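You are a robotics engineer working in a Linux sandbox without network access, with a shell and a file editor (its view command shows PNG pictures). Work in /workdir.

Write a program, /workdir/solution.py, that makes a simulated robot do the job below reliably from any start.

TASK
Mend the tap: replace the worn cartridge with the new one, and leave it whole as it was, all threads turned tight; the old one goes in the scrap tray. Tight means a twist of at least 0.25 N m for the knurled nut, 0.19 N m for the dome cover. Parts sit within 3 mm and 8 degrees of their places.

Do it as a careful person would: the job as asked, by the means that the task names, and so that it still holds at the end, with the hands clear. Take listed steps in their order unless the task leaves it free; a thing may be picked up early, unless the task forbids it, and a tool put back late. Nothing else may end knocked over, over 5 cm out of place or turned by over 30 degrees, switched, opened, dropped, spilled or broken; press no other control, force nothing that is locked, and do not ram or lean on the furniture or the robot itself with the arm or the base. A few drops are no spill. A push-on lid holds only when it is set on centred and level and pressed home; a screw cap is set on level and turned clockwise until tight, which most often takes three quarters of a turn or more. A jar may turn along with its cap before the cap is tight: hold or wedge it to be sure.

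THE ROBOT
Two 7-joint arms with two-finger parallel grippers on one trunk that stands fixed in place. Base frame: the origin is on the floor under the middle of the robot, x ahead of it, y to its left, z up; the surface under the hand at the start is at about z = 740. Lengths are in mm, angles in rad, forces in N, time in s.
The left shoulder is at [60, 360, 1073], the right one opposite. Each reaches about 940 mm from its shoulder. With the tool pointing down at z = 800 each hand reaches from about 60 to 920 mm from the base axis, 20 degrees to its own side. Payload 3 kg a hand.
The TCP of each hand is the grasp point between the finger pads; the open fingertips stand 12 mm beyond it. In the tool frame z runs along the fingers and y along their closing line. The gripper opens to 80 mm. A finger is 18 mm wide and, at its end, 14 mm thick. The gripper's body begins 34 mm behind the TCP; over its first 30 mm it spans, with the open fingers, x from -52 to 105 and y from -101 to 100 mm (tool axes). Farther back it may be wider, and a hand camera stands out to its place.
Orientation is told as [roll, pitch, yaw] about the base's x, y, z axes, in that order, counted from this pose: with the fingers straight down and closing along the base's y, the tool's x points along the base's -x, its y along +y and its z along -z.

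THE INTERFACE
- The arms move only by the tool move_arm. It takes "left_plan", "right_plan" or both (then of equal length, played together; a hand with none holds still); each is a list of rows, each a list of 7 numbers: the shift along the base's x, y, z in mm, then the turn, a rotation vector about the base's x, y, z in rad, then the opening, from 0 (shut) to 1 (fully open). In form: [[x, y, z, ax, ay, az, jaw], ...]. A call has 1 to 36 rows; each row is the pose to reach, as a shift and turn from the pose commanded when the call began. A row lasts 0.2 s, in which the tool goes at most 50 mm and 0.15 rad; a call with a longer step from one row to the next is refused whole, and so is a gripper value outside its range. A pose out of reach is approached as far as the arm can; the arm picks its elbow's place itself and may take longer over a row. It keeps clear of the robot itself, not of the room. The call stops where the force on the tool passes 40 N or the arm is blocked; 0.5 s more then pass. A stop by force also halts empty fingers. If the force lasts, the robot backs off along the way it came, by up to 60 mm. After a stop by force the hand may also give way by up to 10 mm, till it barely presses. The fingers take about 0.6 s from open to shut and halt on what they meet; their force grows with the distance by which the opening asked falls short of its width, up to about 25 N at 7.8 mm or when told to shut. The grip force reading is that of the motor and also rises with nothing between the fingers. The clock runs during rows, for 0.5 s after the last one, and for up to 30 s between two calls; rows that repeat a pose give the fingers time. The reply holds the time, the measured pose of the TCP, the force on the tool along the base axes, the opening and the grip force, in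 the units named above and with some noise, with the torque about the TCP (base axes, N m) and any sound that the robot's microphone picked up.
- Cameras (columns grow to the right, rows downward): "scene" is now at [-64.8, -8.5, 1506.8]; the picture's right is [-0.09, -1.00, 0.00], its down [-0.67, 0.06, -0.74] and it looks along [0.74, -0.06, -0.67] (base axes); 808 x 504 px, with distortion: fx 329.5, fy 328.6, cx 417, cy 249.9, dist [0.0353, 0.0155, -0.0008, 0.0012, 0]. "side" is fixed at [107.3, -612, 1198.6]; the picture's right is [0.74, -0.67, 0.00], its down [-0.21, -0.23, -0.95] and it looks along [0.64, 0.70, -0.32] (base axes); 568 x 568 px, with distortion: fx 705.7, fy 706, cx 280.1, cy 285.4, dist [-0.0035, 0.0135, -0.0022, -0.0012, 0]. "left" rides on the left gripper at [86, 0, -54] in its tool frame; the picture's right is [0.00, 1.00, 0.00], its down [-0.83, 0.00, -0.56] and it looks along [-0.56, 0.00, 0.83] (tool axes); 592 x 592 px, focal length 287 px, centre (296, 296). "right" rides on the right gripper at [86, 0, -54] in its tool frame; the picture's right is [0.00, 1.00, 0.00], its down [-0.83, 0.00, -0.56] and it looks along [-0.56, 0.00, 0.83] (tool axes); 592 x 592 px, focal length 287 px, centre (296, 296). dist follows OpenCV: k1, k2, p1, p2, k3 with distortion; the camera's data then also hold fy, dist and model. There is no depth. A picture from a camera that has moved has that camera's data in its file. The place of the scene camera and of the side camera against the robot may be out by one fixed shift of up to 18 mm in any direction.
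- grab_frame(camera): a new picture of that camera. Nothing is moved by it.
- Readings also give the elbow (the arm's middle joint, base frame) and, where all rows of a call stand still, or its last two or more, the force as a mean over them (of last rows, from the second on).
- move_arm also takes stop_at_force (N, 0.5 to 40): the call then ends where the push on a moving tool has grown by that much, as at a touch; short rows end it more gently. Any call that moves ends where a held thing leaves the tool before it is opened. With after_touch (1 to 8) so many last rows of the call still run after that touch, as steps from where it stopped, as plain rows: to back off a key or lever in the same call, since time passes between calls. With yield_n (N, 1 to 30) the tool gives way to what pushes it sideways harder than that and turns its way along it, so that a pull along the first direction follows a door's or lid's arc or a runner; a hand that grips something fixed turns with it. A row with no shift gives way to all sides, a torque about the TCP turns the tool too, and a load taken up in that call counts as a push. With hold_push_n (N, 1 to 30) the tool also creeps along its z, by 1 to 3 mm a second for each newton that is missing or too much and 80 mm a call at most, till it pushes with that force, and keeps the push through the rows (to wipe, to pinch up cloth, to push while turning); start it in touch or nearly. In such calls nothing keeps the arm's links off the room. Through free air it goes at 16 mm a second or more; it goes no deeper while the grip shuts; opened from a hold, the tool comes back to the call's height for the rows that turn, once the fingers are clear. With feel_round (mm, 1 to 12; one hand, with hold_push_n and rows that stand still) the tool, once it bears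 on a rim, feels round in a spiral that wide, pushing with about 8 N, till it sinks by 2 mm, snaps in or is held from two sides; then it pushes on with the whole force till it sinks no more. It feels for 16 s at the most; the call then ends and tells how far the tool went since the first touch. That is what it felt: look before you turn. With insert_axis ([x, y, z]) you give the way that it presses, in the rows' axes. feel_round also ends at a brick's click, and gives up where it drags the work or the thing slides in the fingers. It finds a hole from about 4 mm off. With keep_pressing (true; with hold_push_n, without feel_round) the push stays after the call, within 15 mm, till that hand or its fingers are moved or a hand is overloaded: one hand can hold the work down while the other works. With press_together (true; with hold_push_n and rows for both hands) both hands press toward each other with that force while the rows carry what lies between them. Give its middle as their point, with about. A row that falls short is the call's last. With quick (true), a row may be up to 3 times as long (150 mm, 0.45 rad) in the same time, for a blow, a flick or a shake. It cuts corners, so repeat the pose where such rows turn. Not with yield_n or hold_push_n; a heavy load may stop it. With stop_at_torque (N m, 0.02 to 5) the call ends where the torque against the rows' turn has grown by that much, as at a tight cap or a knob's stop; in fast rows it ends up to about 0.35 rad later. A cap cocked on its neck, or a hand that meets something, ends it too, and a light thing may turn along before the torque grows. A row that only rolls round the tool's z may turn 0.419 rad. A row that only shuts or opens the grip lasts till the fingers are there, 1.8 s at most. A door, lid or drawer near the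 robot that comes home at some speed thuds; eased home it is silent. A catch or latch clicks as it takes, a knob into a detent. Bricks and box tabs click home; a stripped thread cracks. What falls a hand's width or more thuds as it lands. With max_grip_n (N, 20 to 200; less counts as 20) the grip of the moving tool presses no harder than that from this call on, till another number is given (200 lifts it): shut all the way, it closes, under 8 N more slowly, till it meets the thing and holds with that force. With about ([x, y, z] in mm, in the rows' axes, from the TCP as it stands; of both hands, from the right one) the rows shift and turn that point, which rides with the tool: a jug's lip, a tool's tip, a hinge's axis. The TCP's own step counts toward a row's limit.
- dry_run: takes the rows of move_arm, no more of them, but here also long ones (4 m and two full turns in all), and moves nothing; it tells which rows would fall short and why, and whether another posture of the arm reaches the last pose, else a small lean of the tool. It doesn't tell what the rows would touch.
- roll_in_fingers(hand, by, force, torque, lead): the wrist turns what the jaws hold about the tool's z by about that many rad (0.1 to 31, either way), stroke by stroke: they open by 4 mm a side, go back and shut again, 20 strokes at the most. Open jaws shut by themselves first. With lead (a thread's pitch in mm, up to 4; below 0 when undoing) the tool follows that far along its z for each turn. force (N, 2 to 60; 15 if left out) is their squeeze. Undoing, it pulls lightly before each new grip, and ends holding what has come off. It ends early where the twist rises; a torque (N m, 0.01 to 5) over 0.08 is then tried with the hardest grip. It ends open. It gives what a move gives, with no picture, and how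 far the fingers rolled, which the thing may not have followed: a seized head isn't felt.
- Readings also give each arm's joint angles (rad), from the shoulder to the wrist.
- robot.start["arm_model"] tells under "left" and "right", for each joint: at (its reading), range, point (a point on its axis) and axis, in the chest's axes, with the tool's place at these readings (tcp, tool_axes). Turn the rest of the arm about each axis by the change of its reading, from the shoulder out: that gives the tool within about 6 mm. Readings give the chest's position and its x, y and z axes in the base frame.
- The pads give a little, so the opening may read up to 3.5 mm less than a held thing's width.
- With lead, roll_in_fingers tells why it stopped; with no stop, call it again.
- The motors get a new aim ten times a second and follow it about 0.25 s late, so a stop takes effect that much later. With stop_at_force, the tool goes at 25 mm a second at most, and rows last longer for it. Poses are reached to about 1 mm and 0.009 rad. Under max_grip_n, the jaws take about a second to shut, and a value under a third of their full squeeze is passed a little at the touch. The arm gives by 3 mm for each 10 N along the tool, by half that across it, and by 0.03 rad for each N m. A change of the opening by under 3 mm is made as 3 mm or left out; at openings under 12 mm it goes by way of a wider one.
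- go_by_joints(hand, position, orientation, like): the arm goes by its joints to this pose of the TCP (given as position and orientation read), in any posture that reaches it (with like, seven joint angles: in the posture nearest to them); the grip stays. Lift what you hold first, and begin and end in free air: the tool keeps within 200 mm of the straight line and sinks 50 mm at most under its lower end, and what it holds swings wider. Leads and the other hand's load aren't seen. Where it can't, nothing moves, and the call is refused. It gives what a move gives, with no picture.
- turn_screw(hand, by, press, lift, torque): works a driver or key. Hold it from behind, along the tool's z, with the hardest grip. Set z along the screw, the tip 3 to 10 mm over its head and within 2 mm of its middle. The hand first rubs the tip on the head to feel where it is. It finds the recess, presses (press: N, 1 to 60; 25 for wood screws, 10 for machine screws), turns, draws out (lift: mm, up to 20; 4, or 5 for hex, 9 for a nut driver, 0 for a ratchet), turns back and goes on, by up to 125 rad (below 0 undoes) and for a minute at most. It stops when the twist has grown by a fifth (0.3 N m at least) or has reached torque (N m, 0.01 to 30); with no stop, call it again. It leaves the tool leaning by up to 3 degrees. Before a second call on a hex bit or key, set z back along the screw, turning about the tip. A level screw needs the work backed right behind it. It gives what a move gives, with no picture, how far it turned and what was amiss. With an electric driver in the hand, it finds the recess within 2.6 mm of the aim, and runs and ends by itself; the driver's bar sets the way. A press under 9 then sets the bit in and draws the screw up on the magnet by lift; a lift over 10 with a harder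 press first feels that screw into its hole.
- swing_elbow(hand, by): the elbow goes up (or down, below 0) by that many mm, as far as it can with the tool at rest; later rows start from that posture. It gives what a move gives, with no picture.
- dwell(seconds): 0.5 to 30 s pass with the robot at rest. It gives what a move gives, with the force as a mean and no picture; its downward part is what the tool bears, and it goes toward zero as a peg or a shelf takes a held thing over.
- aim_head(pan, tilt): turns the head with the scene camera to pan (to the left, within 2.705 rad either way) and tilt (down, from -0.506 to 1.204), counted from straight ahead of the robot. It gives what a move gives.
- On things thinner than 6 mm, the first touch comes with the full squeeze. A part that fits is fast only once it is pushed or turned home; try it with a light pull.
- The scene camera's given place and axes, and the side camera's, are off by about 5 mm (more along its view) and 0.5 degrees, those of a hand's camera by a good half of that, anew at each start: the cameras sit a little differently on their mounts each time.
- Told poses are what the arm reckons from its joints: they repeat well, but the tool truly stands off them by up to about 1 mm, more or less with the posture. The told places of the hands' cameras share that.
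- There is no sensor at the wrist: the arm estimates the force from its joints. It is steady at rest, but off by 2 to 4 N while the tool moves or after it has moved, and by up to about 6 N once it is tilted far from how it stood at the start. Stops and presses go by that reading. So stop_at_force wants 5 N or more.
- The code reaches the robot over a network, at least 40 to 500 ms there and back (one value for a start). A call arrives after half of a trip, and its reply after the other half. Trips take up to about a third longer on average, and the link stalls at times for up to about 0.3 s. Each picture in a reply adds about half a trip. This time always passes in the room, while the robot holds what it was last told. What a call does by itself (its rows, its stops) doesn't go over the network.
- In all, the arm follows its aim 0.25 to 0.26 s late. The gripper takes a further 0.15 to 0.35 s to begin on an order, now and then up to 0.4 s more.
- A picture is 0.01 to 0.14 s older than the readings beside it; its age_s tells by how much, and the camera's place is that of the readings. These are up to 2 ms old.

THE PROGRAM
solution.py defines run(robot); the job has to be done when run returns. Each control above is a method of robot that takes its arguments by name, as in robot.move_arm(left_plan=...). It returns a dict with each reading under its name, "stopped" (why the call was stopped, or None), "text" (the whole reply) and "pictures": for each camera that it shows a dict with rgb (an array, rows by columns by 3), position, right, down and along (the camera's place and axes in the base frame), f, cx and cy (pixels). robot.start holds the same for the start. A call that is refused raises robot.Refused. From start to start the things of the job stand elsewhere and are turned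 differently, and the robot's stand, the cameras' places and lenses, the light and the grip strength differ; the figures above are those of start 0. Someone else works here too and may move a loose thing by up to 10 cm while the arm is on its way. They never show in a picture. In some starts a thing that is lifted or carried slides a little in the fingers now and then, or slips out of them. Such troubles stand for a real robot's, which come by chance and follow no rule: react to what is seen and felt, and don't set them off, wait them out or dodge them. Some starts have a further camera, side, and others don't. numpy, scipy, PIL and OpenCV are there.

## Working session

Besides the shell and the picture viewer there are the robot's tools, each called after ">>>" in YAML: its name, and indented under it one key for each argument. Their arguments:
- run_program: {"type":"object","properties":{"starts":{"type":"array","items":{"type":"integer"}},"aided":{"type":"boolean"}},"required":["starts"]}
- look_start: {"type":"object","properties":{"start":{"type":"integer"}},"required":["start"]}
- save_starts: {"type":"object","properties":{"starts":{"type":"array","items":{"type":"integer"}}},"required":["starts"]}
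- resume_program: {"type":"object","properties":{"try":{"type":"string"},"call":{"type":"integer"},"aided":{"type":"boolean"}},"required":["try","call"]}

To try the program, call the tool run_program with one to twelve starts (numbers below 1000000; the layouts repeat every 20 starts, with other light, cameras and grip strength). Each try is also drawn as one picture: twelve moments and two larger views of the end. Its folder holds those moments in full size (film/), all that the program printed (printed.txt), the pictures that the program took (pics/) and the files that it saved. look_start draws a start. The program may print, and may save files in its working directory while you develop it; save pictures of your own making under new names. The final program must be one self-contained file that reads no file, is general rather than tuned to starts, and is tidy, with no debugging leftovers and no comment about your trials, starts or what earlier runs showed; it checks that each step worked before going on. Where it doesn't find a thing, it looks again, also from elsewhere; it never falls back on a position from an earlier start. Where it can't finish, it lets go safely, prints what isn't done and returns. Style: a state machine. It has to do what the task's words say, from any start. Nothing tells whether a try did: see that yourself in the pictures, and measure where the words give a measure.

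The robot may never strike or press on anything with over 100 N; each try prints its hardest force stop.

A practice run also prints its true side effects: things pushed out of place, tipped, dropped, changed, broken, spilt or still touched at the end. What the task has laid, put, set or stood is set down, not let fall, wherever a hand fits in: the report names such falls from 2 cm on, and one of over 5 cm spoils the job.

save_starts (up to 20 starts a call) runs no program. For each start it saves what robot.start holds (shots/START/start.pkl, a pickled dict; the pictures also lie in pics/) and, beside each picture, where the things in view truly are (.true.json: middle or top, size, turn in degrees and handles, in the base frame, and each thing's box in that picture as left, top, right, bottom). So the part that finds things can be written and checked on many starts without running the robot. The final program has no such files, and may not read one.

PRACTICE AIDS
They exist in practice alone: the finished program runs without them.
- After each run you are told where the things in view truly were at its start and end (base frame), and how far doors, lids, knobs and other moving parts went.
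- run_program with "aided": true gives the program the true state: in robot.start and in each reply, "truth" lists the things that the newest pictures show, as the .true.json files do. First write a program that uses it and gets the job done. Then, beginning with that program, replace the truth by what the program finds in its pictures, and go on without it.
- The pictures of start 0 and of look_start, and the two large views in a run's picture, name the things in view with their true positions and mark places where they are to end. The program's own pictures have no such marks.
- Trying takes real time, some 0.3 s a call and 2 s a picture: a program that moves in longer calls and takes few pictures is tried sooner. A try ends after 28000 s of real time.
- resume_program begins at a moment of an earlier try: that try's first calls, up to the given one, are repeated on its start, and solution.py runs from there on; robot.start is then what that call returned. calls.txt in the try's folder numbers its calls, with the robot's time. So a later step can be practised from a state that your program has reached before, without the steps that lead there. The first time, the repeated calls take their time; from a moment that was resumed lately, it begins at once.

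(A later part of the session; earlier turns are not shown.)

```bash
cd /workdir; cat src/p3_arm.py
```

```text
# ---------------------------------------------------------------------- arms

FULL_OPENING = 80.0
FINGERTIP = 12.0            # beyond the TCP
CAMERA_BEHIND = 86.0        # the hand's x axis points from its camera to its fingers
EASY_REACH = 780.0          # from the shoulder, with the tool pointing down


def hand_axes(yaw, lean=0.0, cant=0.0):
    """The hand's z points to its wrist; a positive lean brings its camera up, cant tips it sideways."""
    return turned(yaw) @ Rotation.from_rotvec([cant, lean, 0.0]).as_matrix()


def hand_angles(axes):
    """Yaw, lean and cant of a hand with these axes."""
    _, _, z, w = Rotation.from_matrix(axes).as_quat()
    yaw = 2 * np.arctan2(z, w)
    cant, lean, _ = Rotation.from_matrix(turned(-yaw) @ axes).as_rotvec()
    return yaw, lean, cant


def hand_boxes(opening):
    """The left half of a hand as boxes, each by two corners: body, camera, finger and fingertip."""
    inside = opening / 2
    return np.array([[(-60, 0, 34), (52, 101, 260)], [(-100, 0, 46), (-60, 50, 130)],
                     [(-10, inside, 8), (10, inside + 24, 34)],
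                     [(-9, inside, -FINGERTIP), (9, inside + 15, 8)]])


def hand_cloud(opening):
    """Points all through the front of a hand."""
    half = np.vstack([lattice(*np.linspace(low, np.minimum(high, [60, 110, 60]), 12).T)
                      for low, high in hand_boxes(opening)])
    return np.vstack([half, half * [1, -1, 1]])


def hand_depth(axes, opening):
    """How far the lowest point of a hand with these axes lies under its TCP."""
    down = -axes[2]
    down[1] = abs(down[1])
    return float((hand_boxes(opening) * down).max(1).sum(1).max())


def clearance(obstacles, hand, opening):
    """The least gap between a hand at this pose and a cloud of points."""
    local = hand.inward(obstacles)
    local[:, 1] = abs(local[:, 1])
    return float(min(np.linalg.norm(local - np.clip(local, low, high), axis=1).min(initial=100)
                     for low, high in hand_boxes(opening)))


@dataclass(eq=False)
class Stance:
    """A pose of the hand, by its TCP and its angles."""
    point: np.ndarray
    yaw: float
    lean: float = 0.0
    cant: float = 0.0

    @classmethod
    def of(cls, pose):
        return cls(pose.position, *hand_angles(pose.axes))

    @property
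    def axes(self):
        return hand_axes(self.yaw, self.lean, self.cant)

    @property
    def way_out(self):
        """The steepest way up along which the fingers slide past what is between them."""
        closing = self.axes[:, 1]
        return unit(UP - closing[2] * closing)


class Arm:
    """One arm with its camera.  It keeps track of the pose that was last commanded."""

    def __init__(self, robot, side):
        self.robot, self.side, self.reply = robot, side, robot.start
        model = robot.start['arm_model'][side]
        self.shoulder = (np.array(robot.start['chest position'])
                         + np.array(model['point'][0]) @ np.array(robot.start['chest axes']))
        low, high = model['range'][-1]
        self.wrist_middle = np.sign(model['axis'][-1][2]) * (low + high) / 2
        self.wrist_play = (high - low) / 2 - 0.25
        self.opening_asked = FULL_OPENING
        self.lean = self.cant = 0.0
        self.mount, self.board_tint, self.calibrated = np.zeros(6), np.zeros(2), False
        self.outer_side = np.sign(self.shoulder[1])
        self.easy_posture = self.reading('joint angles')
        self.adopt_pose()

    def reading(self, name):
        return np.array(self.reply[f'{self.side}_{name}'], float)

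    @property
    def pose(self):
        return Pose(self.reading('position'), Rotation.from_euler('xyz', self.reading('orientation')).as_matrix())

    @property
    def opening(self):
        return float(self.reading('opening'))

    @property
    def push(self):
        """The upward force on the tool."""
        return float(self.reading('force')[2])

    @property
    def twist(self):
        return float(self.reading('moment')[2])

    @property
    def upper_arm_roll(self):
        return abs(self.reading('joint angles')[2])

    def heard(self, *sounds):
        return any(f'heard: {sound}' in self.reply['text'] for sound in sounds)

    def adopt_pose(self):
        self.aim = self.pose
        self.yaw = self.wrist_yaw(hand_angles(self.aim.axes)[0], self.aim.position)

    def easy_yaw(self, point):
        """The yaw in the middle of what the wrist allows over this point."""
        return np.arctan2(*(point - self.shoulder)[1::-1]) + self.wrist_middle

    def wrist_yaw(self, yaw, point):
        middle = self.easy_yaw(point)
        return middle + wrapped(yaw - middle)

    def stretch(self, point):
        return apart(point, self.shoulder)

    def rows(self, poses):
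        rows, last = [], np.zeros(3)
        for pose in poses:
            turn = Rotation.from_matrix(pose.axes @ self.aim.axes.T).as_rotvec()
            if np.linalg.norm(turn - last) > np.pi:     # past a half turn it has to go on the same way round
                turn -= 2 * np.pi * unit(turn)
            rows.append(np.r_[pose.position - self.aim.position, turn, self.opening_asked / FULL_OPENING].tolist())
            last = turn
        return rows

    def way(self, to, angles, step, turn):
        """The poses on the straight way to a point and to these angles of the hand, and each one's turn."""
        first = np.array([self.yaw, self.lean, self.cant])
        astray = Rotation.from_matrix(hand_axes(*first).T @ self.aim.axes).as_rotvec()
        angle = abs(angles - first).sum() + np.linalg.norm(astray)
        count = int(max(1, np.ceil(np.linalg.norm(to - self.aim.position) / step), np.ceil(angle / turn - 0.05)))
        return [Pose(self.aim.position + share * (to - self.aim.position),
                     hand_axes(*(first + share * (angles - first)))
                     @ Rotation.from_rotvec((1 - share) * astray).as_matrix())
                for share in np.arange(1, count + 1) / count], angle / count

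    def can_reach(self, stance, via_height):
        """Whether the hand can come down on a stance from that height."""
        point, yaw = stance.point, stance.yaw
        if abs(yaw - self.easy_yaw(point)) > self.wrist_play or self.stretch(point) > EASY_REACH + 20:
            return False
        poses = self.way(at_height(point, via_height), np.array([yaw, 0.0, 0.0]), 400, 1.0)[0]
        poses += [Pose(poses[-1].position, stance.axes), Pose(point, stance.axes)]
        return 'every row is in reach' in self.robot.dry_run(**{f'{self.side}_plan': self.rows(poses)})['text']

    def move(self, to=None, yaw=None, lean=None, cant=None, opening=None, step=35.0, turn=0.12, rest=0, **options):
        """Go straight to a pose; what is left out stays.  Returns why the move was stopped, or None."""
        to = self.aim.position if to is None else np.array(to, float)
        angles = np.array([old if new is None else new
                           for old, new in ((self.yaw, yaw), (self.lean, lean), (self.cant, cant))])
        if opening is not None:
            self.opening_asked = float(np.clip(opening, 0, FULL_OPENING))
        poses, turn = self.way(to, angles, step, turn)
        poses += poses[-1:] * rest
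        self.yaw, self.lean, self.cant = angles
        per_call = int(min(36, 3.0 / max(turn, 0.01)))
        for first in range(0, len(poses), per_call):
            batch = poses[first:first + per_call]
            self.reply = self.robot.move_arm(**{f'{self.side}_plan': self.rows(batch)}, **options)
            self.aim = batch[-1]
            if self.reply['stopped']:
                self.adopt_pose()
                if 'left the tool' in self.reply['stopped']:
                    raise Slip(f'a part has slipped out of the {self.side} hand')
                return self.reply['stopped']
        return None

    def shift(self, dz, **options):
        return self.move(self.aim.position + dz * UP, **options)

    def go(self, to=None, yaw=None, **options):
        """Move through free air, and check that the hand got there."""
        to = self.aim.position if to is None else to
        yaw = self.yaw if yaw is None else yaw
        for allowed in (1.5, 4.0, 4.0):
            if self.move(to, yaw, **options):
                break
            if np.linalg.norm(self.pose.position - to) < allowed:
                return
            self.adopt_pose()
        raise Trouble(f'the {self.side} hand did not get where it should')

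    def set_fingers(self, opening, **options):
        self.move(opening=opening, rest=1, **options)

    def feel_in(self, radius):
        """Feel round under a light push till the held part sinks in."""
        self.reply = self.robot.move_arm(**{f'{self.side}_plan': self.rows([self.aim] * 4)},
                                         hold_push_n=8, feel_round=radius)
        self.adopt_pose()

    def untwist(self):
        """Take an easy posture with the hand where it is."""
        with suppress(self.robot.Refused):
            self.reply = self.robot.go_by_joints(
                hand=self.side, position=self.reading('position').tolist(),
                orientation=self.reading('orientation').tolist(), like=self.easy_posture.tolist())
        self.adopt_pose()

    def look(self):
        picture = self.robot.grab_frame(camera=self.side)['pictures'][self.side]
        return View(picture, True, self.mount, self.board_tint)
```

```bash
cd /workdir; sed -n 1,520p src/p4_job.py
```

```text
# ------------------------------------------------------------------- the job

class State(Enum):
    FIND_TAP = auto()
    MEASURE = auto()
    FIND_KIT = auto()
    CHOOSE = auto()
    TAKE_OFF = auto()
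    HAND_OVER = auto()
    PUT_DOWN = auto()
    CHECK_PLACE = auto()
    PICK_UP = auto()
    DRAG = auto()
    SEAT = auto()
    FASTEN = auto()
    RECOVER = auto()
    GIVE_UP = auto()
    WITHDRAW = auto()
    END = auto()


MENDED = [NEW, NUT, DOME, LEVER]
TRAVEL_HEIGHT = 200.0       # of the TCP above the board: the fingers clear the lever
MOST_LEAN = 0.85            # of a hand that works on the board
MEETING_PLACES = lattice((130,), (-120, 120), (235,))       # for two hands, in the tap's frame
TOPPLED = pitched(np.pi / 2)        # the attitude that a fallen part is taken to have till it is seen
DRAG_LENGTH = 36.0
STROKE = 2.4                # one turn of the wrist on a thread
TWIST_MARGIN = 1.4          # a measured twist has to be so many times what is asked for
FAILURES_ALLOWED = 5        # of one step with one part
STEPS_ALLOWED = 150


class Job:
    def __init__(self, robot):
        self.robot = robot
        self.arms = [Arm(robot, 'left'), Arm(robot, 'right')]
        self.board = TABLE_HEIGHT + BOARD_THICKNESS
        self.measured = False                       # the board's height has been felt
        self.tap = self.tray = None
        self.stack = [WORN, NUT, DOME, LEVER]       # what is on the tap, from the bottom up
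        self.loose = {}                             # where the other parts were last known to be
        self.tight = {NUT, DOME}                    # whose threads are turned tight
        self.fastened = set()                       # put back and seen to be home
        self.scrapped = False
        self.part = None                            # the part being worked on
        self.held = None                            # its pose in the hand, while it is held
        self.spot = None                            # where it is to be put down; None for the tray
        self.astray = False                         # it has not yet been seen in a proper place
        self.proud = 0.0                            # how high it stands if it fell back on the tap
        self.slipped = False                        # it has just left the fingers
        self.fallen = False                         # it came to its place by a fall
        self.stance, self.bad_stances = None, []    # that of this step, and those that led to trouble

    def run(self, state=State.FIND_TAP):
        failures, steps = Counter(), 0
        while state is not State.END:
            steps, self.stance = steps + 1, None
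            try:
                state = getattr(self, state.name.lower())()
            except (Trouble, self.robot.Refused) as trouble:
                print(f'{state.name}: {trouble}')
                self.slipped |= isinstance(trouble, Slip)
                if self.stance and not self.slipped:
                    self.bad_stances.append(self.stance)
                failures[state, self.part] += 1
                if state in (State.GIVE_UP, State.WITHDRAW):
                    state = State.END
                else:
                    state = State.RECOVER if failures[state, self.part] <= FAILURES_ALLOWED else State.GIVE_UP
            if state in (State.CHOOSE, State.CHECK_PLACE) and steps > STEPS_ALLOWED:
                state = State.GIVE_UP
        self.report()

    def report(self):
        missing = [f'the {part.name} is not fast in its place' for part in MENDED if part not in self.fastened]
        if not self.scrapped:
            missing.append('the worn cartridge is not in the scrap tray')
        print('Not done: ' + '; '.join(missing) + '.' if missing else 'The tap is mended.')

    # ---- the lie of the land

    def in_tray(self, points):
        return (abs(self.tray.inward(points)[..., :2]) < TRAY.edges[:, :2].max(0)).all(-1)

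    def ground(self, points):
        """These points, set on what lies under them: block, tray, board or table."""
        x, y, _ = self.tap.inward(points).T
        height = np.select([(abs(x - 15) < 70) & (abs(y) < 100),
                            self.in_tray(points) if self.tray else False,
                            (abs(x - 70) < 160) & (abs(y) < 440)],
                           [BLOCK_HEIGHT, TRAY_FLOOR, 0.0], -BOARD_THICKNESS)
        return points * [1, 1, 0] + np.multiply.outer(self.board + height, UP)

    def obstacles(self, without=None):
        """Points all over what a hand could run into."""
        loose = {part: pose.outward(part.whole.cloud) for part, pose in self.loose.items()}
        # A part that has rolled off the board's back shows that the room is free as far as it lies.
        rearmost = min((self.tap.inward(cloud)[:, 0].min() for cloud in loose.values()), default=0.0)
        backdrop = BACKDROP + [np.clip(rearmost + ROOM_BEHIND, -50, 0), 0, 0]
        clouds = [self.tap.outward(np.vstack([tap_shape(self.stack).cloud, TAP_BULK, backdrop]))]
        if self.tray:
            clouds.append(self.tray.outward(TRAY.cloud))
        return np.vstack(clouds + [cloud for part, cloud in loose.items() if part is not without])

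    def seat_pose(self, part):
        return self.tap.along(part.seat)

    def stands_on_board(self, pose):
        return pose.tilt < 0.01 and abs(pose.position[2] - self.board) < 2

    # ---- moving about

    @property
    def travel_height(self):
        hanging = -self.held.outward(self.part.whole.cloud)[:, 2].min() if self.held else 0.0
        return self.board + max(TRAVEL_HEIGHT, hanging + 165)

    def rise(self):
        arm = self.arm
        if arm.aim.position[2] < self.travel_height:
            arm.go(at_height(arm.aim.position, self.travel_height), step=25)

    def travel(self, point, yaw, opening=None):
        """Up, across and down to an upright pose at or above the travel height."""
        self.rise()
        if np.hypot(self.arm.lean, self.arm.cant) > 0.5:
            self.arm.go(lean=0.0, cant=0.0)
        self.arm.go(at_height(point, max(point[2], self.travel_height)), yaw, lean=0.0, cant=0.0, opening=opening)
        if self.held:
            self.check_grip()

    def hover(self, stance, above, opening=None):
        """Bring the hand over a stance, tilted as it will be there."""
        tilt = dict(lean=stance.lean, cant=stance.cant)
        point = stance.point + above * stance.way_out / stance.way_out[2]
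        self.travel(point, stance.yaw, opening)
        if np.hypot(stance.lean, stance.cant) > 0.2:
            self.arm.go(**tilt)
        self.arm.go(point, step=25, **tilt)

    def feel_down(self, point, step, force):
        """Lower the TCP toward a point; True if the hand comes to stand on something first."""
        for _ in range(4):
            if not self.arm.move(point, step=step, stop_at_force=force):
                return False
            if self.is_blocked():
                break
        return True

    def is_blocked(self):
        """After a stop by force: whether the hand really stands on something."""
        arm = self.arm
        height = arm.pose.position[2]
        arm.shift(-2.5, step=1.5)
        blocked = arm.pose.position[2] > height - 1.0
        arm.shift(2.5 if blocked else 0.0)
        return blocked

    def rest_place(self, arm):
        return np.array([400.0, arm.shoulder[1] * 1.35, self.board + 340])

    def park(self):
        """Take the empty hand to its resting place, and the arm to an easy posture."""
        self.travel(self.rest_place(self.arm), 0.0)
        if self.arm.upper_arm_roll > 0.6:
            self.arm.untwist()

    def use(self, arm):
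        """Make this the working arm; the other one goes out of its way."""
        for other in self.arms:
            if other is not arm and apart(other.aim.position, self.rest_place(other)) > 10:
                self.arm = other
                self.park()
        self.arm = arm

    def nearest_arm(self, point):
        return min(self.arms, key=lambda arm: arm.stretch(point))

    def best_stance(self, options, opening, floor):
        """Of these pairs of a cost and a stance over a floor, the best that has room and is in reach."""
        arm, ranked = self.arm, []
        obstacles = self.obstacles(self.part)
        obstacles = obstacles[obstacles[:, 2] > floor + 2]
        for cost, stance in options:
            stance.yaw = arm.wrist_yaw(stance.yaw, stance.point)
            axes, way_out = stance.axes, stance.way_out
            room = min(clearance(obstacles, Pose(stance.point + out * way_out + above * UP, axes), opening)
                       for out, above in ((0, 0), (30, 0), (40, 25), (40, 60), (40, 110)))
            if room > 3:
                cost += 60 * sum(apart(stance.point, other.point) < 30 and abs(stance.yaw - other.yaw) < 0.6
                                 for other in self.bad_stances)
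                ranked.append((cost + 4 * abs(stance.yaw - 0.5 * arm.easy_yaw(stance.point)) - min(room, 25),
                               stance))
        ranked.sort(key=lambda entry: entry[0])
        self.stance = next((stance for _, stance in ranked[:80] if arm.can_reach(stance, self.travel_height)), None)
        return self.stance

    # ---- looking

    def look_down(self, point, ahead=CAMERA_BEHIND, higher=0.0, yaw=None):
        """A view of a point from above, with the TCP `ahead` of it (86 puts the camera right over it)."""
        arm, obstacles = self.arm, self.obstacles()
        height = self.travel_height + higher
        wanted = arm.yaw if yaw is None else yaw
        options = []
        for turn, nearer, _ in lattice(span(np.pi, 0.3), (0, 30, 60)):
            option = arm.wrist_yaw(wanted + turn, point)
            place = at_height(point, height) + ahead * heading(option)
            nearer += max(0.0, arm.stretch(place) - EASY_REACH + 10)
            place = place + nearer * at_height(arm.shoulder - place, 0) / arm.stretch(place)
            if clearance(obstacles, Pose(place, hand_axes(option)), FULL_OPENING) > 8:
                options.append((abs(option - wanted) + nearer / 10, Stance(place, option)))
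        for _, stance in sorted(options, key=lambda entry: entry[0]):
            if arm.can_reach(stance, height):
                self.travel(stance.point, stance.yaw)
                return arm.look() if arm.board_tint.any() else self.white_balanced(self.tap.position)
        raise OutOfSight('no place to look from is in reach')

    def white_balanced(self, near):
        """A view in which the board beside this point sets the camera's idea of colours."""
        view = self.arm.look()
        tint = view.usual_tint(near + lattice(np.arange(-200, 60, 10), span(420, 10)))
        self.arm.board_tint = self.arm.board_tint + tint
        view.tint -= tint
        return view

    def look_at_tap(self, yaw=None):
        """Bring the tap's pose up to date, and return the view."""
        for _ in range(3):
            view = self.look_down(self.tap.position, 70, yaw=yaw)
            pose = track_tap(view, self.stack, self.tap)
            if pose:
                self.tap = Pose(at_height(pose.position, self.board), pose.axes)
                return view
            found = find_tap(self.look_down(self.tap.position, 0, 100), self.stack, self.tap.position, 150)
            if found and found[0][0] > 0.4:
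                self.tap = Pose(at_height(found[1].position, self.board), found[1].axes)
        raise Trouble('the tap does not look as it should')

    def reach_for(self, point):
        """With an empty hand, get ready to look at this point: with the other arm if it is too far."""
        if self.held:
            return
        if self.arm.stretch(point) > EASY_REACH + 60:
            self.use(self.nearest_arm(point))
        if not self.arm.calibrated:
            self.fit_camera(*self.views_round_tap(), 0.3)
        if self.arm.upper_arm_roll > 1.25:
            self.park()

    def look_for(self, part, point, ahead, higher=0.0, yaw=None):
        """A view of a point in which the other loose parts are blotted out."""
        view = self.look_down(point, ahead, higher, yaw)
        for other, pose in self.loose.items():
            if other is not part:
                view.pass_over(pose.outward(other.whole.cloud))
        return view

    def search_points(self, last):
        """Where to look for a thing: its last place, then all over the board."""
        points = self.tap.outward(np.vstack([lattice((70,), (-110, 110, -330, 330)),
                                             lattice((-20, 190), (-150, 150))]))
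        if last is None:
            return list(points)
        return [last.position] + sorted(points, key=lambda point: apart(point, last.position))

    def behind_tap(self, view, points):
        """Whether the camera's lines of sight to these points pass through the tap."""
        shares = np.linspace(0, 1, 40)[:, None, None]
        probes = self.tap.inward(points + shares * (view.camera.position - points))
        return ((np.hypot(probes[..., 0], probes[..., 1]) < 28) & (probes[..., 2] < 150)).any(0)

    def locate(self, part):
        """Find a loose part, and measure its pose."""
        pose = next(filter(None, self.sightings(part, self.loose.get(part))), None)
        if pose is None:
            raise Trouble(f'the {part.name} is not to be found')
        self.loose[part] = pose
        return pose

    def sightings(self, part, last):
        """Tries at finding a loose part, the likeliest first; each gives its pose or None."""
        stood = last is None or last.tilt < 0.3
        if last and apart(last.position, self.tap.position) < 90:
            yield self.measure_on_tap(part)
        if last:
            with suppress(OutOfSight):
                yield self.measure_at(part, last.along(part.middle).position, stood)
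        leads, tried = [], []
        for point in self.search_points(last):
            with suppress(OutOfSight):
                self.reach_for(point)
                view = self.look_for(part, point, 0, 40)
                ground = self.ground(point + lattice(span(188, 4), span(188, 4)))
                leads += find_resting(view, part, ground[~self.behind_tap(view, ground)])
            for _ in range(2):
                middle = best_lead(leads, tried)
                if middle is not None:
                    tried.append(middle)
                    with suppress(OutOfSight):
                        yield self.measure_at(part, middle, stood)

    def measure_at(self, part, middle, stood):
        """The pose of a part with its middle near this point, or None.  `stood` tells that it is likely upright."""
        pose = stood and self.measure_standing(part, middle)
        if pose:
            return pose
        pose = find_askew(self.two_views(part, middle), part, middle, 15)
        if pose and pose.tilt < 0.25:
            return self.measure_standing(part, pose.position) or pose
        return pose

    def measure_standing(self, part, point):
        """The pose of a part that stands upright near this point, measured from straight above; or None."""
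        for _ in range(3):
            self.reach_for(point)
            view = self.look_for(part, point, CAMERA_BEHIND)
            pose = find_standing(view, part, self.ground(point), 120)
            if pose is None or self.behind_tap(view, pose.position[None])[0]:
                break
            point = pose.position
            if apart(point, view.camera.position) < 14 and abs(self.ground(point) - point)[2] < 2:
                return pose
        return None

    def two_views(self, part, point):
        """Views of a point from two sides, both clear of the tap."""
        self.reach_for(point)
        toward_tap = np.arctan2(*(self.tap.position - point)[1::-1])
        yaw = toward_tap if 20 < apart(point, self.tap.position) < 200 else self.arm.easy_yaw(point)
        return [self.look_for(part, point, 20, yaw=yaw + turn) for turn in (-1.1, 1.1)]

    def measure_on_tap(self, part):
        """The pose of a part that has fallen back on to the tap, squarely or not; or None."""
        views = self.two_views(part, self.tap.position)
        pose = part is not LEVER and find_seated(views, part, self.stack, self.tap)
        if pose:
            return pose
        pose = find_askew(views, part, self.seat_pose(part).along(part.middle + 27).position, 27)
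        return None if pose and self.is_seated(part, pose) else pose

    def is_seated(self, part, pose):
        """Whether a part at this pose sits on the tap as it would just before it is fastened."""
        x, y, z = self.seat_pose(part).inward(pose.position)
        return part is not LEVER and np.hypot(x, y) < 4 and z < 12 and pose.tilt < 0.15

    def locate_tray(self):
        for point in self.search_points(self.tray):
            for _ in range(2):
                self.reach_for(point)
                pose = find_tray(self.look_down(point, 20, 30), at_height(point, self.board), 250)
                if pose is None:
                    break
                self.tray, seen_at = pose, point
                point = pose.position
                if apart(point, seen_at) < 120:
                    return
        raise Trouble('the scrap tray is not to be found')

    def free_spots(self, arms):
        """Places for the part on the board that these arms reach, the best first."""
        taken = cKDTree(self.obstacles(self.part)[:, :2])
        busy = self.tray.position if self.tray else self.tap.position
        wanted = HANDLE_LENGTH + 10 if self.part is LEVER else 68
        ranked = []
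        for place in lattice(np.arange(0, 190, 20), span(380, 20)):
            point = self.tap.outward(place)
            room, stretch = taken.query(point[:2])[0], max(arm.stretch(point) for arm in arms)
            if room > 58 and stretch < EASY_REACH - 20 and not (self.tray and self.in_tray(point)):
                ranked.append((apart(point, self.tap.position) - 0.3 * apart(point, busy) + 0.5 * stretch
                               + 1.5 * max(0, 460 - min(arm.stretch(point) for arm in arms))
                               + 8 * max(0, wanted - room) + 150 * (abs(place[1]) < 170)
                               + 2 * max(0, place[0] - 160), point))
        return [point for _, point in sorted(ranked, key=lambda entry: entry[0])]

    def free_spot(self, arms):
        """The best of those places that is seen to be bare."""
        view = None
        for point in self.free_spots(arms):
            patch = point + np.vstack([ring(radius, 0, 24)[:, :3] for radius in (8, 20, 32, 44)])
            if not (view and apart(point, view.camera.position) < 170
                    and view.shows(view.project(patch), 5).all()):
                view = self.look_down(point, 20, 20)
            if view.made_of('beige', patch).mean() > 0.97:
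                return point
        raise Trouble('there is no free place on the board')

    # ---- states: getting to know the place

    def find_tap(self):
        for view in self.first_views():
            centre = np.array([600.0, 0.0, self.board])
            view.tint -= view.usual_tint(centre + lattice(span(200, 10), span(450, 10)))
            guess = find_tap(view, self.stack, centre, 380)
            if guess is None or guess[0][0] < 0.3:
                continue
            self.use(self.nearest_arm(guess[1].position))
            self.travel(at_height(guess[1].position, self.board + 310), 0.0, FULL_OPENING)
            found = find_tap(self.white_balanced(guess[1].position), self.stack, guess[1].position, 150)
            if found and found[0][0] > 0.45:
                self.tap = found[1]
                return State.MEASURE
        raise Trouble('the tap is not to be found')

    def first_views(self):
        """Views to search for the tap in: from where the cameras are, then from over the table."""
        for arm in self.arms:
            yield arm.look()
        yield View(self.robot.grab_frame(camera='scene')['pictures']['scene'], False)
        for point in lattice((620, 480), (150, -150, 400, -400), (self.board + 380,)):
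            self.use(self.nearest_arm(point))
            self.travel(point, 0.0, FULL_OPENING)
            yield self.arm.look()

    def views_round_tap(self):
        """Views of the tap from all round, and its rough pose."""
        arm = self.arm
        middle = arm.easy_yaw(self.tap.position)
        self.look_down(self.tap.position, 0, 110, yaw=middle)
        views = [self.white_balanced(self.tap.position)]
        found = find_tap(views[0], self.stack, self.tap.position, 120)
        if not found or found[0][0] < 0.4:
            raise Trouble('the tap does not look as it should')
        over = at_height(found[1].position, self.board + 230)
        over += max(0.0, arm.stretch(over) - 720) * unit(at_height(arm.shoulder - over, 0))
        for yaw in middle + np.array([1.8, 0.6, -0.6, -1.8]):
            self.travel(over + 40 * heading(yaw), yaw)
            views.append(arm.look())
        return views, Pose(at_height(found[1].position, self.board), found[1].axes)

    def fit_camera(self, views, rough, height_spread):
        """Find how the working arm's camera sits on its hand, and the tap's pose with it."""
        shape = tap_shape(self.stack)
        mount, pose = calibrate(views, shape, rough, height_spread)
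        if np.median([match(view, shape, pose)[0] for view in views]) < 0.5:
            raise Trouble('the views of the tap do not agree')
        self.arm.mount, self.arm.calibrated, self.tap = mount, True, pose

    def measure(self):
        """Calibrate the camera on the tap, and feel how high the board is."""
        views, rough = self.views_round_tap()
        self.fit_camera(views, rough, 10)
        self.board = self.tap.position[2]
        spot = self.free_spot([self.arm]) + FINGERTIP * UP
        stance = self.best_stance([(0, Stance(spot, yaw)) for yaw in span(np.pi, 0.2)], 0, self.board)
        if stance is None:
            raise Trouble('there is no room to feel for the board')
        self.hover(stance, 14, opening=0)
        if not self.feel_down(spot - 12 * UP, 1.0, 6):
            raise Trouble('the board is not where it seemed to be')
        self.board = self.arm.pose.position[2] - FINGERTIP
        self.arm.shift(30, opening=FULL_OPENING)
        self.fit_camera(views, Pose(at_height(self.tap.position, self.board), self.tap.axes), 0.3)
        self.measured = True
        return State.FIND_KIT

    def find_kit(self):
        self.locate(NEW)
        self.locate_tray()
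        return State.CHOOSE

    def choose(self):
        """Decide which part is next."""
        if self.astray:
            return State.CHECK_PLACE
        if WORN in self.stack:
            self.part = self.stack[-1]
            return State.TAKE_OFF
        if self.stack and self.stack[-1] not in self.fastened:
            self.part = self.stack[-1]
            return State.FASTEN
        if not self.scrapped or len(self.stack) < len(MENDED):
            self.part = MENDED[len(self.stack)] if self.scrapped else WORN
            return State.PICK_UP
        return State.WITHDRAW

    def stretch_to_goal(self, arm):
        return arm.stretch(self.tray_point(arm) if self.part is WORN else self.tap.position)

    def reaches_goal(self, arm):
        return self.stretch_to_goal(arm) < EASY_REACH

    def choose_arm(self, start):
        """Take the arm for the part at this point.  True if it also reaches where the part is to go."""
        able = [arm for arm in self.arms if self.reaches_goal(arm) and arm.stretch(start) < EASY_REACH]
        self.use(min(able, default=self.nearest_arm(start),
                     key=lambda arm: max(arm.stretch(start), self.stretch_to_goal(arm)) - 30 * arm.calibrated))
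        self.reach_for(start)
        return bool(able)

    def tray_point(self, arm):
        """A place on the tray's floor: its middle, or a little nearer where that is far from this arm."""
        middle = self.tray.position
        nearer = np.clip(arm.stretch(middle) - EASY_REACH + 30, 0, 20)
        return self.ground(middle + nearer * unit(at_height(arm.shoulder - middle, 0)))

    def choose_spot(self, one_arm):
        """Where the part is to be put down: the tray, a place aside, or one for the other arm to go on from."""
        if not one_arm:
            return self.free_spot(self.arms)
        return None if self.part is WORN else self.free_spot([self.arm])

    # ---- holding

    @property
    def foot(self):
        """The middle of the held part's foot."""
        return self.arm.pose.outward(self.held.position)

    @property
    def holds_foot(self):
        """Whether the held part is the wrong way round in the hand."""
        return self.held.tilt > np.pi / 2 + 0.3

    def grip(self, **options):
        """Shut the fingers on the part."""
        self.arm.set_fingers(0, **options)
```

```bash
cd /workdir; sed -n 520,1090p src/p4_job.py
```

```text
        self.arm.set_fingers(0, **options)
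        widest = max(self.part.diameters) if self.astray else self.part.width
        if not self.part.width - 4 < self.arm.opening < widest + 3:
            self.let_go()
            raise Trouble(f'the fingers did not close on the {self.part.name}')

    def let_go(self):
        self.arm.set_fingers(max(self.part.width, self.arm.opening) + 12)
        self.held = None

    def check_grip(self):
        if self.arm.opening < min(self.part.diameters) - 5:
            raise Slip(f'the {self.part.name} is no longer in the fingers')

    def look_at_held(self):
        """Measure how the part sits in the fingers; True if it sits well enough to be fitted."""
        self.check_grip()
        pose = find_held(self.arm.look(), self.part, self.arm.pose, self.held)
        if pose is None:
            return False
        self.held = pose
        x, _, z = pose.along(self.part.grip).position
        return pose.tilt < 0.06 and abs(x) < 5 and -5 < z < 2.5

    def lower_round(self, point):
        """Bring the open fingers down round the part, with the TCP to this point."""
        if self.feel_down(point, 4, 10):
            raise Trouble(f'something is in the way of the fingers at the {self.part.name}')

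    def lower_round_seated(self, yaw, higher=0.0):
        """Bring the open fingers down round the part on the tap."""
        part = self.part
        point = self.seat_pose(part).along(part.grip + higher).position
        top = self.board + max(seated.seat + seated.height for seated in self.stack)
        self.hover(Stance(point, yaw), top + FINGERTIP + 6 - point[2], part.width + 16)
        self.lower_round(point)

    def lift(self, pose):
        """Lift the gripped part from this pose till it is clear.  If it sticks, it is left there."""
        arm, part, start = self.arm, self.part, self.arm.aim.position
        self.held, self.astray = pose.seen_from(arm.pose), True
        rise = 12.0
        if apart(pose.position, self.tap.position) < 45:
            top = self.board + max([COLLAR_HEIGHT] + [below.seat + below.height for below in self.stack])
            rise = max(rise, top + 6 - pose.outward(part.shape.cloud)[:, 2].min())
        if all(arm.move(start + rise * UP, step=5, stop_at_force=11) for _ in range(3)):
            self.feel_down(start, 2, 8)
            self.let_go()
            self.loose[part] = pose
            raise Trouble(f'the {part.name} sticks')
        self.loose.pop(part, None)

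    # ---- states: taking the tap apart

    def take_off(self):
        part = self.part
        self.spot = self.choose_spot(self.choose_arm(self.tap.position))
        arm = self.arm
        if part is LEVER:
            yaw = arm.wrist_yaw(self.tap.yaw + 0.7 * arm.outer_side, self.tap.position)
        else:
            yaw = arm.easy_yaw(self.tap.position) - (STROKE / 2 if part.turns else arm.wrist_middle)
        self.look_at_tap(yaw)
        self.lower_round_seated(yaw, 0.0 if part in self.tight else PITCH * part.turns + self.proud)
        self.fastened.discard(part)
        if part is LEVER:
            arm.go(lean=-0.35)
            with self.block_held_down():
                self.pull_off()
        elif part.turns:
            self.unscrew()
        else:
            self.grip(max_grip_n=200)
        self.stack.pop()
        self.proud = 0.0
        self.lift(Pose(arm.pose.position - part.grip * UP, self.tap.axes))
        self.look_at_held()
        return State.PUT_DOWN

    @contextmanager
    def block_held_down(self):
        """Meanwhile the other hand presses on a corner of the block, if it reaches there."""
        helper, = (arm for arm in self.arms if arm is not self.arm)
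        side = -helper.outer_side
        corner = self.tap.outward([70, 85 * side, BLOCK_HEIGHT + FINGERTIP])
        outward = 150 * side * self.tap.axes[:, 1]
        yaw = helper.wrist_yaw(self.tap.yaw - side * np.pi / 2, corner)
        way = [corner + outward + 130 * UP, corner + outward + 45 * UP, corner + 45 * UP, corner + 4 * UP]
        if not helper.can_reach(Stance(corner, yaw), way[2][2]):
            yield
            return
        come = []
        try:
            for point in way:
                come.append(point)
                helper.go(point, yaw, opening=0)
            helper.move(corner - 8 * UP, step=1.2)
            yield
        finally:
            for point in come[-2::-1]:
                helper.move(point)
            helper.move(self.rest_place(helper), 0.0, opening=FULL_OPENING)

    def pull_off(self):
        """Pull the lever straight up, harder step by step, till it lets go of the stem."""
        arm = self.arm
        self.grip(max_grip_n=200)
        height, force = arm.pose.position[2], arm.push
        for _ in range(8):
            arm.shift(2.5, step=1.5)
            if arm.heard('pop') or (arm.pose.position[2] > height + 5 and arm.push > force - 5):
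                return
            if arm.pose.position[2] > height + 5:
                break
        arm.move(at_height(arm.aim.position, height), step=1.5)
        self.let_go()
        raise Trouble('the lever does not come off')

    def unscrew(self):
        """Turn the part left stroke by stroke, pulling lightly, till it comes off its thread."""
        arm, part = self.arm, self.part
        lowest = self.seat_pose(part).along(part.grip).position
        first_yaw, climb = arm.yaw, PITCH * STROKE / (2 * np.pi)
        for _ in range(3 * part.turns + 6):
            self.grip(max_grip_n=200)
            start, height = arm.aim.position, arm.pose.position[2]
            if part in self.tight:
                self.tight.discard(part)
                arm.shift(climb, yaw=first_yaw + STROKE, turn=0.2)
            else:
                arm.shift(3.0)
                stopped = arm.shift(climb, yaw=first_yaw + STROKE, turn=0.4, stop_at_torque=0.5)
                if stopped or arm.pose.position[2] > height + 2.0:
                    if not arm.shift(6, step=2, stop_at_force=8) and arm.pose.position[2] > height + 6:
                        return
            risen = start[2] - lowest[2] + climb * (arm.yaw - first_yaw) / STROKE
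            arm.move(lowest + min(risen, PITCH * part.turns) * UP)
            self.let_go()
            arm.move(yaw=first_yaw, turn=0.4)
        raise Trouble(f'the {part.name} does not come off its thread')

    # ---- states: moving loose parts

    def touch_point(self, ground, axes):
        """Where the TCP is when a hand with these axes has the held part standing on this point."""
        part = Pose(np.zeros(3), axes).times(self.held)
        lowest = part.outward(self.part.whole.cloud)[:, 2].min()
        return ground - at_height(part.along(self.part.waist).position, lowest)

    def landings(self, ground):
        """(cost, stance) of the ways to set the held part down here: the squarer on one end, the better."""
        axis = self.held.axes[:, 2] * (-1 if self.holds_foot else 1)
        pitch = np.arctan2(axis[0], axis[2])
        most = np.clip(-pitch, -MOST_LEAN, MOST_LEAN)
        taken, load = cKDTree(self.obstacles(self.part)[:, :2]), self.held.outward(self.part.whole.cloud)
        for lean in np.linspace(0, most, 1 + round(abs(most) / 0.05)):
            for yaw in span(np.pi, 0.2):
                axes = hand_axes(yaw, lean)
                point = self.touch_point(ground, axes)
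                room = taken.query(Pose(point, axes).outward(load)[:, :2])[0].min()
                if room > 10 and (lean == 0 or point[2] - ground[2] > hand_depth(axes, 0) + 0.5):
                    yield 300 * abs(lean + pitch) - min(room, 50), Stance(point, yaw, lean)

    def put_down(self):
        arm, part = self.arm, self.part
        if self.spot is None:
            self.locate_tray()
        ground = self.tray_point(arm) if self.spot is None else self.spot
        stance = self.best_stance(self.landings(ground), part.width + 12, ground[2])
        if stance is None:
            raise Trouble(f'there is no room to put the {part.name} down')
        self.hover(stance, 45)
        self.look_at_held()
        touch = self.touch_point(ground, arm.aim.axes)
        arm.go(at_height(touch, arm.aim.position[2]))
        if not self.feel_down(touch + 6 * UP, 3, 8):
            self.feel_down(touch - 8 * UP, 1.2, 6)
        self.check_grip()
        if arm.pose.position[2] > touch[2] + 8:
            raise Trouble(f'something is in the way under the {part.name}')
        self.loose[part], self.fallen = arm.pose.times(self.held), False
        self.let_go()
        self.rise()
        return State.CHECK_PLACE

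    def check_place(self):
        """See where a part has come to rest that was put down or has slipped."""
        part = self.part
        if part is WORN and apart(self.loose[part].position, self.tray.position) < 150:
            self.locate_tray()
        pose = self.locate(part)
        middle = pose.along(part.waist).position
        if self.is_seated(part, pose):
            del self.loose[part]
            self.stack.append(part)
            self.proud = pose.position[2] - self.seat_pose(part).position[2] - PITCH * part.turns
        elif part is WORN and self.in_tray(middle) and middle[2] < self.board + 55:
            if self.fallen:
                self.fallen = False
                return State.PICK_UP
            self.scrapped = True
        elif not self.stands_on_board(pose):
            return State.PICK_UP
        self.astray = False
        return State.CHOOSE

    def grips(self, pose, opening, floor):
        """(cost, stance) of the ways to take a part across its waist: the more along its axis, the better."""
        part = self.part
        level = np.arctan2(pose.axes[2, 1], pose.axes[2, 0])
        for spin, angle, _ in lattice(level + span(np.pi, np.pi / 16)[1:], span(np.pi, np.pi / 22)[1:]):
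            axes, from_foot = pose.axes @ turned(spin) @ pitched(angle), abs(angle) > np.pi / 2
            if axes[2, 2] < np.cos(MOST_LEAN + 0.02):
                continue
            point = pose.along(2 * part.waist - part.grip if from_foot else part.grip).position
            point += 3 * abs(np.sin(angle)) * axes[:, 2]
            point[2] = max(point[2], floor + hand_depth(axes, opening) + 1.4)
            if (np.linalg.norm(point - pose.along(part.waist).position) < 12.5
                    and self.clear_of_handle(Pose(point, axes).seen_from(pose))):
                off_axis = np.pi - abs(angle) + 0.4 if from_foot else abs(angle)
                yield 100 * off_axis + 60 * abs(axes[2, 1]), Stance.of(Pose(point, axes))

    def clear_of_handle(self, hand):
        """Whether the fingers can shut at this pose in the part's frame without meeting a handle."""
        return self.part is not LEVER or clearance(HANDLE, hand, LEVER.width) > 2

    def fitting_grips(self, pose):
        """The upright grips on a standing part from which the wrist can turn it the right way for the tap."""
        point, easy = pose.along(self.part.grip).position, self.arm.easy_yaw(self.tap.position)
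        for turn in span(0.6, 0.3) if self.part is LEVER else span(np.pi, 0.2):
            if not self.part.key:
                yield 0, Stance(point, turn)
            elif abs(wrapped(self.tap.yaw + turn - easy)) < self.arm.wrist_play - 0.1:
                # With the camera over the tap, the part should hang beside it or in front of it.
                yield 20 * max(0, -np.cos(turn)), Stance(point, pose.yaw + turn)

    def floor_and_top(self, pose):
        """The heights between which the part lies at this pose."""
        heights = pose.outward(self.part.whole.cloud)[:, 2]
        return max(heights.min(), self.ground(pose.along(self.part.waist).position)[2]), heights.max()

    def pick_up(self):
        """Take a loose part: to fit it if it can go straight to the tap, else to put it somewhere better."""
        part = self.part
        pose = self.loose[part] if self.astray else self.locate(part)
        finder, opening, stance = self.arm, part.width + 20, None
        one_arm = self.choose_arm(pose.position)
        if self.arm is not finder:
            pose = self.locate(part)
        floor, top = self.floor_and_top(pose)
        if one_arm and part is not WORN and not self.astray and self.stands_on_board(pose):
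            stance = self.best_stance(self.fitting_grips(pose), opening, self.board)
        to_fit = stance is not None
        self.spot = pose.position if to_fit else self.choose_spot(one_arm)
        stance = stance or self.best_stance(self.grips(pose, opening, floor), opening, floor)
        if stance is None:
            return State.DRAG
        self.hover(stance, top + FINGERTIP + 9 - stance.point[2], opening)
        seen = recheck(self.arm.look(), part.shape_at(pose), pose)
        if seen is None:
            raise Trouble(f'the {part.name} is no longer where it was')
        moved = at_height(seen.position - pose.position, 0)
        self.arm.go(self.arm.aim.position + moved)
        self.lower_round(stance.point + moved)
        self.grip(max_grip_n=200)
        self.lift(seen)
        if self.look_at_held() and to_fit:
            return State.SEAT
        return State.HAND_OVER if self.holds_foot else State.PUT_DOWN

    def way_to_room(self, middle, floor):
        """The level shift by which a part gets farthest from what stands round it, on a way that is free."""
        obstacles = self.obstacles(self.part)
        taken = cKDTree(obstacles[obstacles[:, 2] > floor + 2, :2])

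        def merit(shift):
            room = taken.query((middle + np.linspace(0, 1, 6)[:, None] * shift)[:, :2])[0]
            return room.sum() - 50 * max(0, room[0] - room.min())

        return max((DRAG_LENGTH * heading(yaw) for yaw in span(np.pi, 0.2)), key=merit)

    def drag_holds(self, pose):
        """(cost, stance) of the ways to draw a part along: the lever by its handle, others by their top."""
        crown = at_height(pose.along(self.part.middle).position, pose.outward(self.part.shape.cloud)[:, 2].max())
        for lean in span(MOST_LEAN, 0.17):
            if self.part is LEVER:
                for x, turn, _ in lattice((55, 85), (0, np.pi)):
                    yield 20 * abs(lean), Stance(pose.outward([x, 0, 15 + 0.155 * x]), pose.yaw + turn, lean)
            else:
                for yaw in span(np.pi, 0.2):
                    tip = hand_axes(yaw, lean) @ [-9 * np.sign(lean), 0, -FINGERTIP]
                    yield 20 * abs(lean), Stance(crown - 4 * UP - tip, yaw, lean)

    def drag(self):
        """Where the fingers cannot get round a part, draw it into the open."""
        arm, part = self.arm, self.part
        pose, self.astray = self.loose[part], True
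        (floor, top), opening = self.floor_and_top(pose), 36 if part is LEVER else 0
        holds = list(self.drag_holds(pose))
        for _, stance in holds:
            stance.point[2] = max(stance.point[2], floor + hand_depth(stance.axes, opening) + 1.4)
        stance = self.best_stance([hold for hold in holds if hold[1].point[2] < top + 10], opening, floor)
        if stance is None:
            raise Trouble(f'there is no room for the hand at the {part.name}')
        self.hover(stance, top + FINGERTIP + 9 - stance.point[2], opening)
        if part is LEVER:
            self.lower_round(stance.point)
            arm.set_fingers(0)
        elif self.feel_down(stance.point - 8 * UP, 1.2, 6):
            arm.shift(-3.0)
        shift = self.way_to_room(pose.along(part.middle).position, floor)
        arm.move(arm.aim.position + shift, step=4, stop_at_force=15)
        arm.set_fingers(opening)
        self.loose[part] = Pose(pose.position + shift, pose.axes)
        self.rise()
        return State.CHECK_PLACE

    def meeting(self, giver, taker):
        """Stances of two hands that face each other, the taker's with its usual grip on the held part."""
        part, offer = self.part, self.held.inverse()
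        fingers = offer.outward(hand_cloud(part.width + 12))
        takes = [Pose(part.grip * UP, turned(spin)) for spin in span(np.pi, np.pi / 12)[1:]]
        middle = min(self.tap.outward(MEETING_PLACES), key=lambda point: abs(point[1]))
        level = Rotation.from_rotvec([-taker.outer_side * np.pi / 2, 0, 0]).as_matrix()
        obstacles, ranked = self.obstacles(part), []
        for take in filter(self.clear_of_handle, takes):
            room = clearance(fingers, take, part.width + 16)
            for roll in span(np.pi, np.pi / 6)[1:] if room > 4 else ():
                poses = [Pose(middle, level @ turned(roll)).times(hand) for hand in (offer, take)]
                if all(clearance(obstacles, pose, FULL_OPENING) > 15 for pose in poses):
                    stances = [Stance.of(pose) for pose in poses]
                    for arm, stance in zip((giver, taker), stances):
                        stance.yaw = arm.wrist_yaw(stance.yaw, middle)
                    ranked.append((sum((stance.yaw + 0.4 * arm.outer_side) ** 2
                                       for arm, stance in zip((giver, taker), stances)) - room / 3, stances))
        for _, (offered, taken) in sorted(ranked, key=lambda entry: entry[0])[:30]:
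            if giver.can_reach(offered, middle[2]) and taker.can_reach(taken, middle[2]):
                return offered, taken
        return None

    def hand_over(self):
        """Turn a part the right way up: the other hand takes it from its top."""
        giver, part = self.arm, self.part
        taker, = (arm for arm in self.arms if arm is not giver)
        self.rise()
        stances = self.meeting(giver, taker)
        if stances is None:
            return State.PUT_DOWN
        offered, taken = stances
        self.travel(offered.point, offered.yaw)
        giver.go(lean=offered.lean, cant=offered.cant)
        self.check_grip()
        taker.go(taken.point + 170 * taken.axes[:, 2], taken.yaw, opening=part.width + 16)
        try:
            taker.go(lean=taken.lean, cant=taken.cant)
            taker.go(taken.point + 45 * taken.axes[:, 2], step=20)
            if all(taker.move(taken.point, step=4, stop_at_force=10) for _ in range(2)):
                raise Trouble(f'the other hand does not get round the {part.name}')
            taker.set_fingers(0, max_grip_n=200)
            if abs(taker.opening - part.width) > 4:
                taker.set_fingers(part.width + 16)
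                raise Trouble(f'the other hand has not got the {part.name}')
            held = giver.pose.times(self.held).seen_from(taker.pose)
            self.let_go()
            self.arm, self.held = taker, held
        finally:
            self.back_off(giver if self.arm is taker else taker)
            self.arm.go(lean=0.0, cant=0.0)
        self.look_at_held()
        self.spot = self.choose_spot(self.reaches_goal(taker))
        return State.PUT_DOWN

    def back_off(self, arm):
        """Draw an empty hand back along its fingers, and take it to its resting place."""
        arm.move(arm.aim.along(60).position, step=8)
        arm.move(arm.aim.along(110).position)
        arm.move(lean=0.0, cant=0.0)
        arm.move(self.rest_place(arm), 0.0)
        arm.untwist()

    # ---- states: putting the tap together

    def fitting_yaw(self):
        arm = self.arm
        if self.part.key:
            return arm.wrist_yaw(self.tap.yaw - self.held.yaw, self.tap.position)
        return arm.easy_yaw(self.tap.position) + STROKE / 2

    def seat(self):
        """Lower the held part into its place on the tap."""
        arm, part = self.arm, self.part
        entry = self.board + (NEW.seat + NEW.height if self.stack else COLLAR_HEIGHT)
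        home = self.board + part.seat + PITCH * part.turns + (1 if part is LEVER else 0)
        for _ in range(3):
            self.look_at_tap(self.fitting_yaw() if part.key else self.tap.yaw + arm.outer_side * np.pi / 2)
            self.travel(self.tap.position, self.fitting_yaw())
            arm.go(at_height(self.tap.position, entry + 8 - self.held.position[2]), step=15)
            if not self.look_at_held():
                raise Trouble(f'the {part.name} has slid in the fingers')
            self.centre_over_tap(entry + 2.5)
            if self.sink(home):
                self.stack.append(part)
                self.astray = False
                return State.FASTEN
            arm.move(at_height(arm.aim.position, entry + 8 - self.held.position[2]), step=5)
        raise Trouble(f'the {part.name} does not go into its place')

    def centre_over_tap(self, height):
        arm = self.arm
        yaw = self.fitting_yaw()
        arm.move(at_height(self.tap.position, height) - hand_axes(yaw) @ self.held.position, yaw, step=3)
        for _ in range(3):
            miss = at_height(self.tap.position - self.foot, 0)
            if np.linalg.norm(miss) < 0.4:
                break
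            arm.move(arm.aim.position + 0.5 * miss)

    def sink(self, home):
        """Lower the part till its foot is at this height, feeling for the way where it catches."""
        arm = self.arm
        for attempt in range(4):
            arm.shift(home - 2.5 - self.foot[2], step=1.5, stop_at_force=8)
            self.check_grip()
            if self.foot[2] < home + 1.8:
                return True
            if attempt < 3 and self.is_blocked():
                arm.feel_in(3)
        return False

    def fasten(self):
        part, caught = self.part, True
        if part.turns:
            self.screw_on()
        elif part is LEVER:
            caught = self.press_home()
        else:
            self.let_go()
        self.rise()
        if not (caught and self.sits_home(part)):
            print(f'The {part.name} is not home; it comes off again.')
            return State.TAKE_OFF
        self.fastened.add(part)
        self.proud = 0.0
        return State.CHOOSE

    def sits_home(self, part):
        """Whether the part is seen at the height and the yaw of its place."""
        view = self.look_at_tap()
        wanted = self.seat_pose(part)
        seen = refine([view], part.whole, wanted, [0.3, 0.3, 3, 0, 0, 0.1 * bool(part.key)])
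        edges, _ = match(view, part.whole, seen)
        return (edges > 0.35 and abs(seen.position[2] - wanted.position[2]) < (5.5 if part is NEW else 2.0)
                and abs(wrapped(seen.yaw - wanted.yaw)) < 0.09)

    def released_twist(self):
        """Let go, and tell the twist that the fingers had on the part."""
        holding = self.arm.twist
        self.let_go()
        return holding - self.arm.twist

    def screw_on(self):
        """Run the part down its thread, then turn it tight."""
        arm, part = self.arm, self.part
        first_yaw = arm.easy_yaw(self.tap.position) + STROKE / 2
        lowest = self.tap.position + (part.seat + part.grip) * UP
        if not self.held:
            self.look_at_tap(first_yaw)
            self.lower_round_seated(first_yaw, 2.0)
            self.grip()
        left, snug = arm.pose.position[2] - lowest[2], False
        for _ in range(3 * part.turns + 10):
            if snug:
                twist = self.tighten()
                if twist > TWIST_MARGIN * part.tight:
                    print(f'The {part.name} is tight at {twist:.2f} N m.')
                    self.tight.add(part)
                    return
                snug = twist > 0.12
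            else:
                snug = self.run_down()
                left -= PITCH * (first_yaw - arm.yaw) / (2 * np.pi)
            arm.move(lowest + max(left, 0.5) * UP, arm.yaw if snug else first_yaw, turn=0.4)
            self.grip(max_grip_n=200 if snug else 20)
        self.let_go()
        raise Trouble(f'the {part.name} does not get tight')

    def run_down(self):
        """One stroke to the right with a light grip; True if the thread seems to be at its end."""
        arm = self.arm
        arm.shift(-1.5, max_grip_n=20)
        stopped = arm.shift(-PITCH * STROKE / (2 * np.pi), yaw=arm.yaw - STROKE, turn=0.3, stop_at_torque=0.35)
        return self.released_twist() > 0.15 or bool(stopped)

    def tighten(self):
        """Turn on by small steps, pressing down so that the tap stays put.  Returns the twist."""
        arm = self.arm
        arm.shift(-2.0)
        idle = arm.twist
        for _ in range(4):
            arm.move(yaw=arm.yaw - 0.02)
            if arm.twist - idle > 2 * self.part.tight:
                break
        return self.released_twist()

    def press_home(self):
        """Press the lever on to the stem with the shut fingertips; True if it is heard to snap."""
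        arm = self.arm
        snapped = bool(self.held) and arm.heard('snap')
        if self.held:
            self.let_go()
        if snapped:
            return True
        top = self.tap.position + (LEVER.seat + 28 + FINGERTIP) * UP
        self.travel(top, arm.yaw, 0)
        arm.go(top + 3 * UP, step=10)
        for _ in range(14):
            stopped = arm.shift(-2, step=1, rest=1)
            snapped = arm.heard('snap', 'click')
            if snapped or stopped:
                break
        arm.move(top + 20 * UP, step=8)
        return snapped

    # ---- states: mishaps and ending

    def free_hand(self):
        """Open the fingers unless they carry a part, and rise."""
        arm = self.arm
        arm.adopt_pose()
        if self.held and self.slipped and self.part not in self.stack:
            self.loose[self.part] = Pose(self.ground(self.foot) + 18 * UP, TOPPLED).along(-self.part.middle)
            self.fallen = True
        if self.slipped or self.part in self.stack:
            self.held = None
        self.slipped = False
        if not self.held and arm.opening_asked == 0:
            arm.set_fingers(arm.opening + 14)
        self.rise()

    def recover(self):
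        self.free_hand()
        if not self.measured:
            return State.FIND_TAP
        if self.held:
            self.spot = self.free_spot([self.arm])
            return State.PUT_DOWN
        return State.CHOOSE if self.tray else State.FIND_KIT

    def give_up(self):
        """Set down what the hand still carries."""
        self.free_hand()
        if self.held:
            ground = next(iter(self.free_spots([self.arm])), self.ground(self.foot))
            self.travel(ground, self.arm.wrist_yaw(self.arm.yaw, ground))
            self.feel_down(self.touch_point(ground, self.arm.aim.axes) - 8 * UP, 2, 8)
            self.let_go()
        return State.WITHDRAW

    def withdraw(self):
        self.use(self.arm)
        self.travel(self.rest_place(self.arm), 0.0, FULL_OPENING)
        return State.END


def run(robot):
    Job(robot).run()
```

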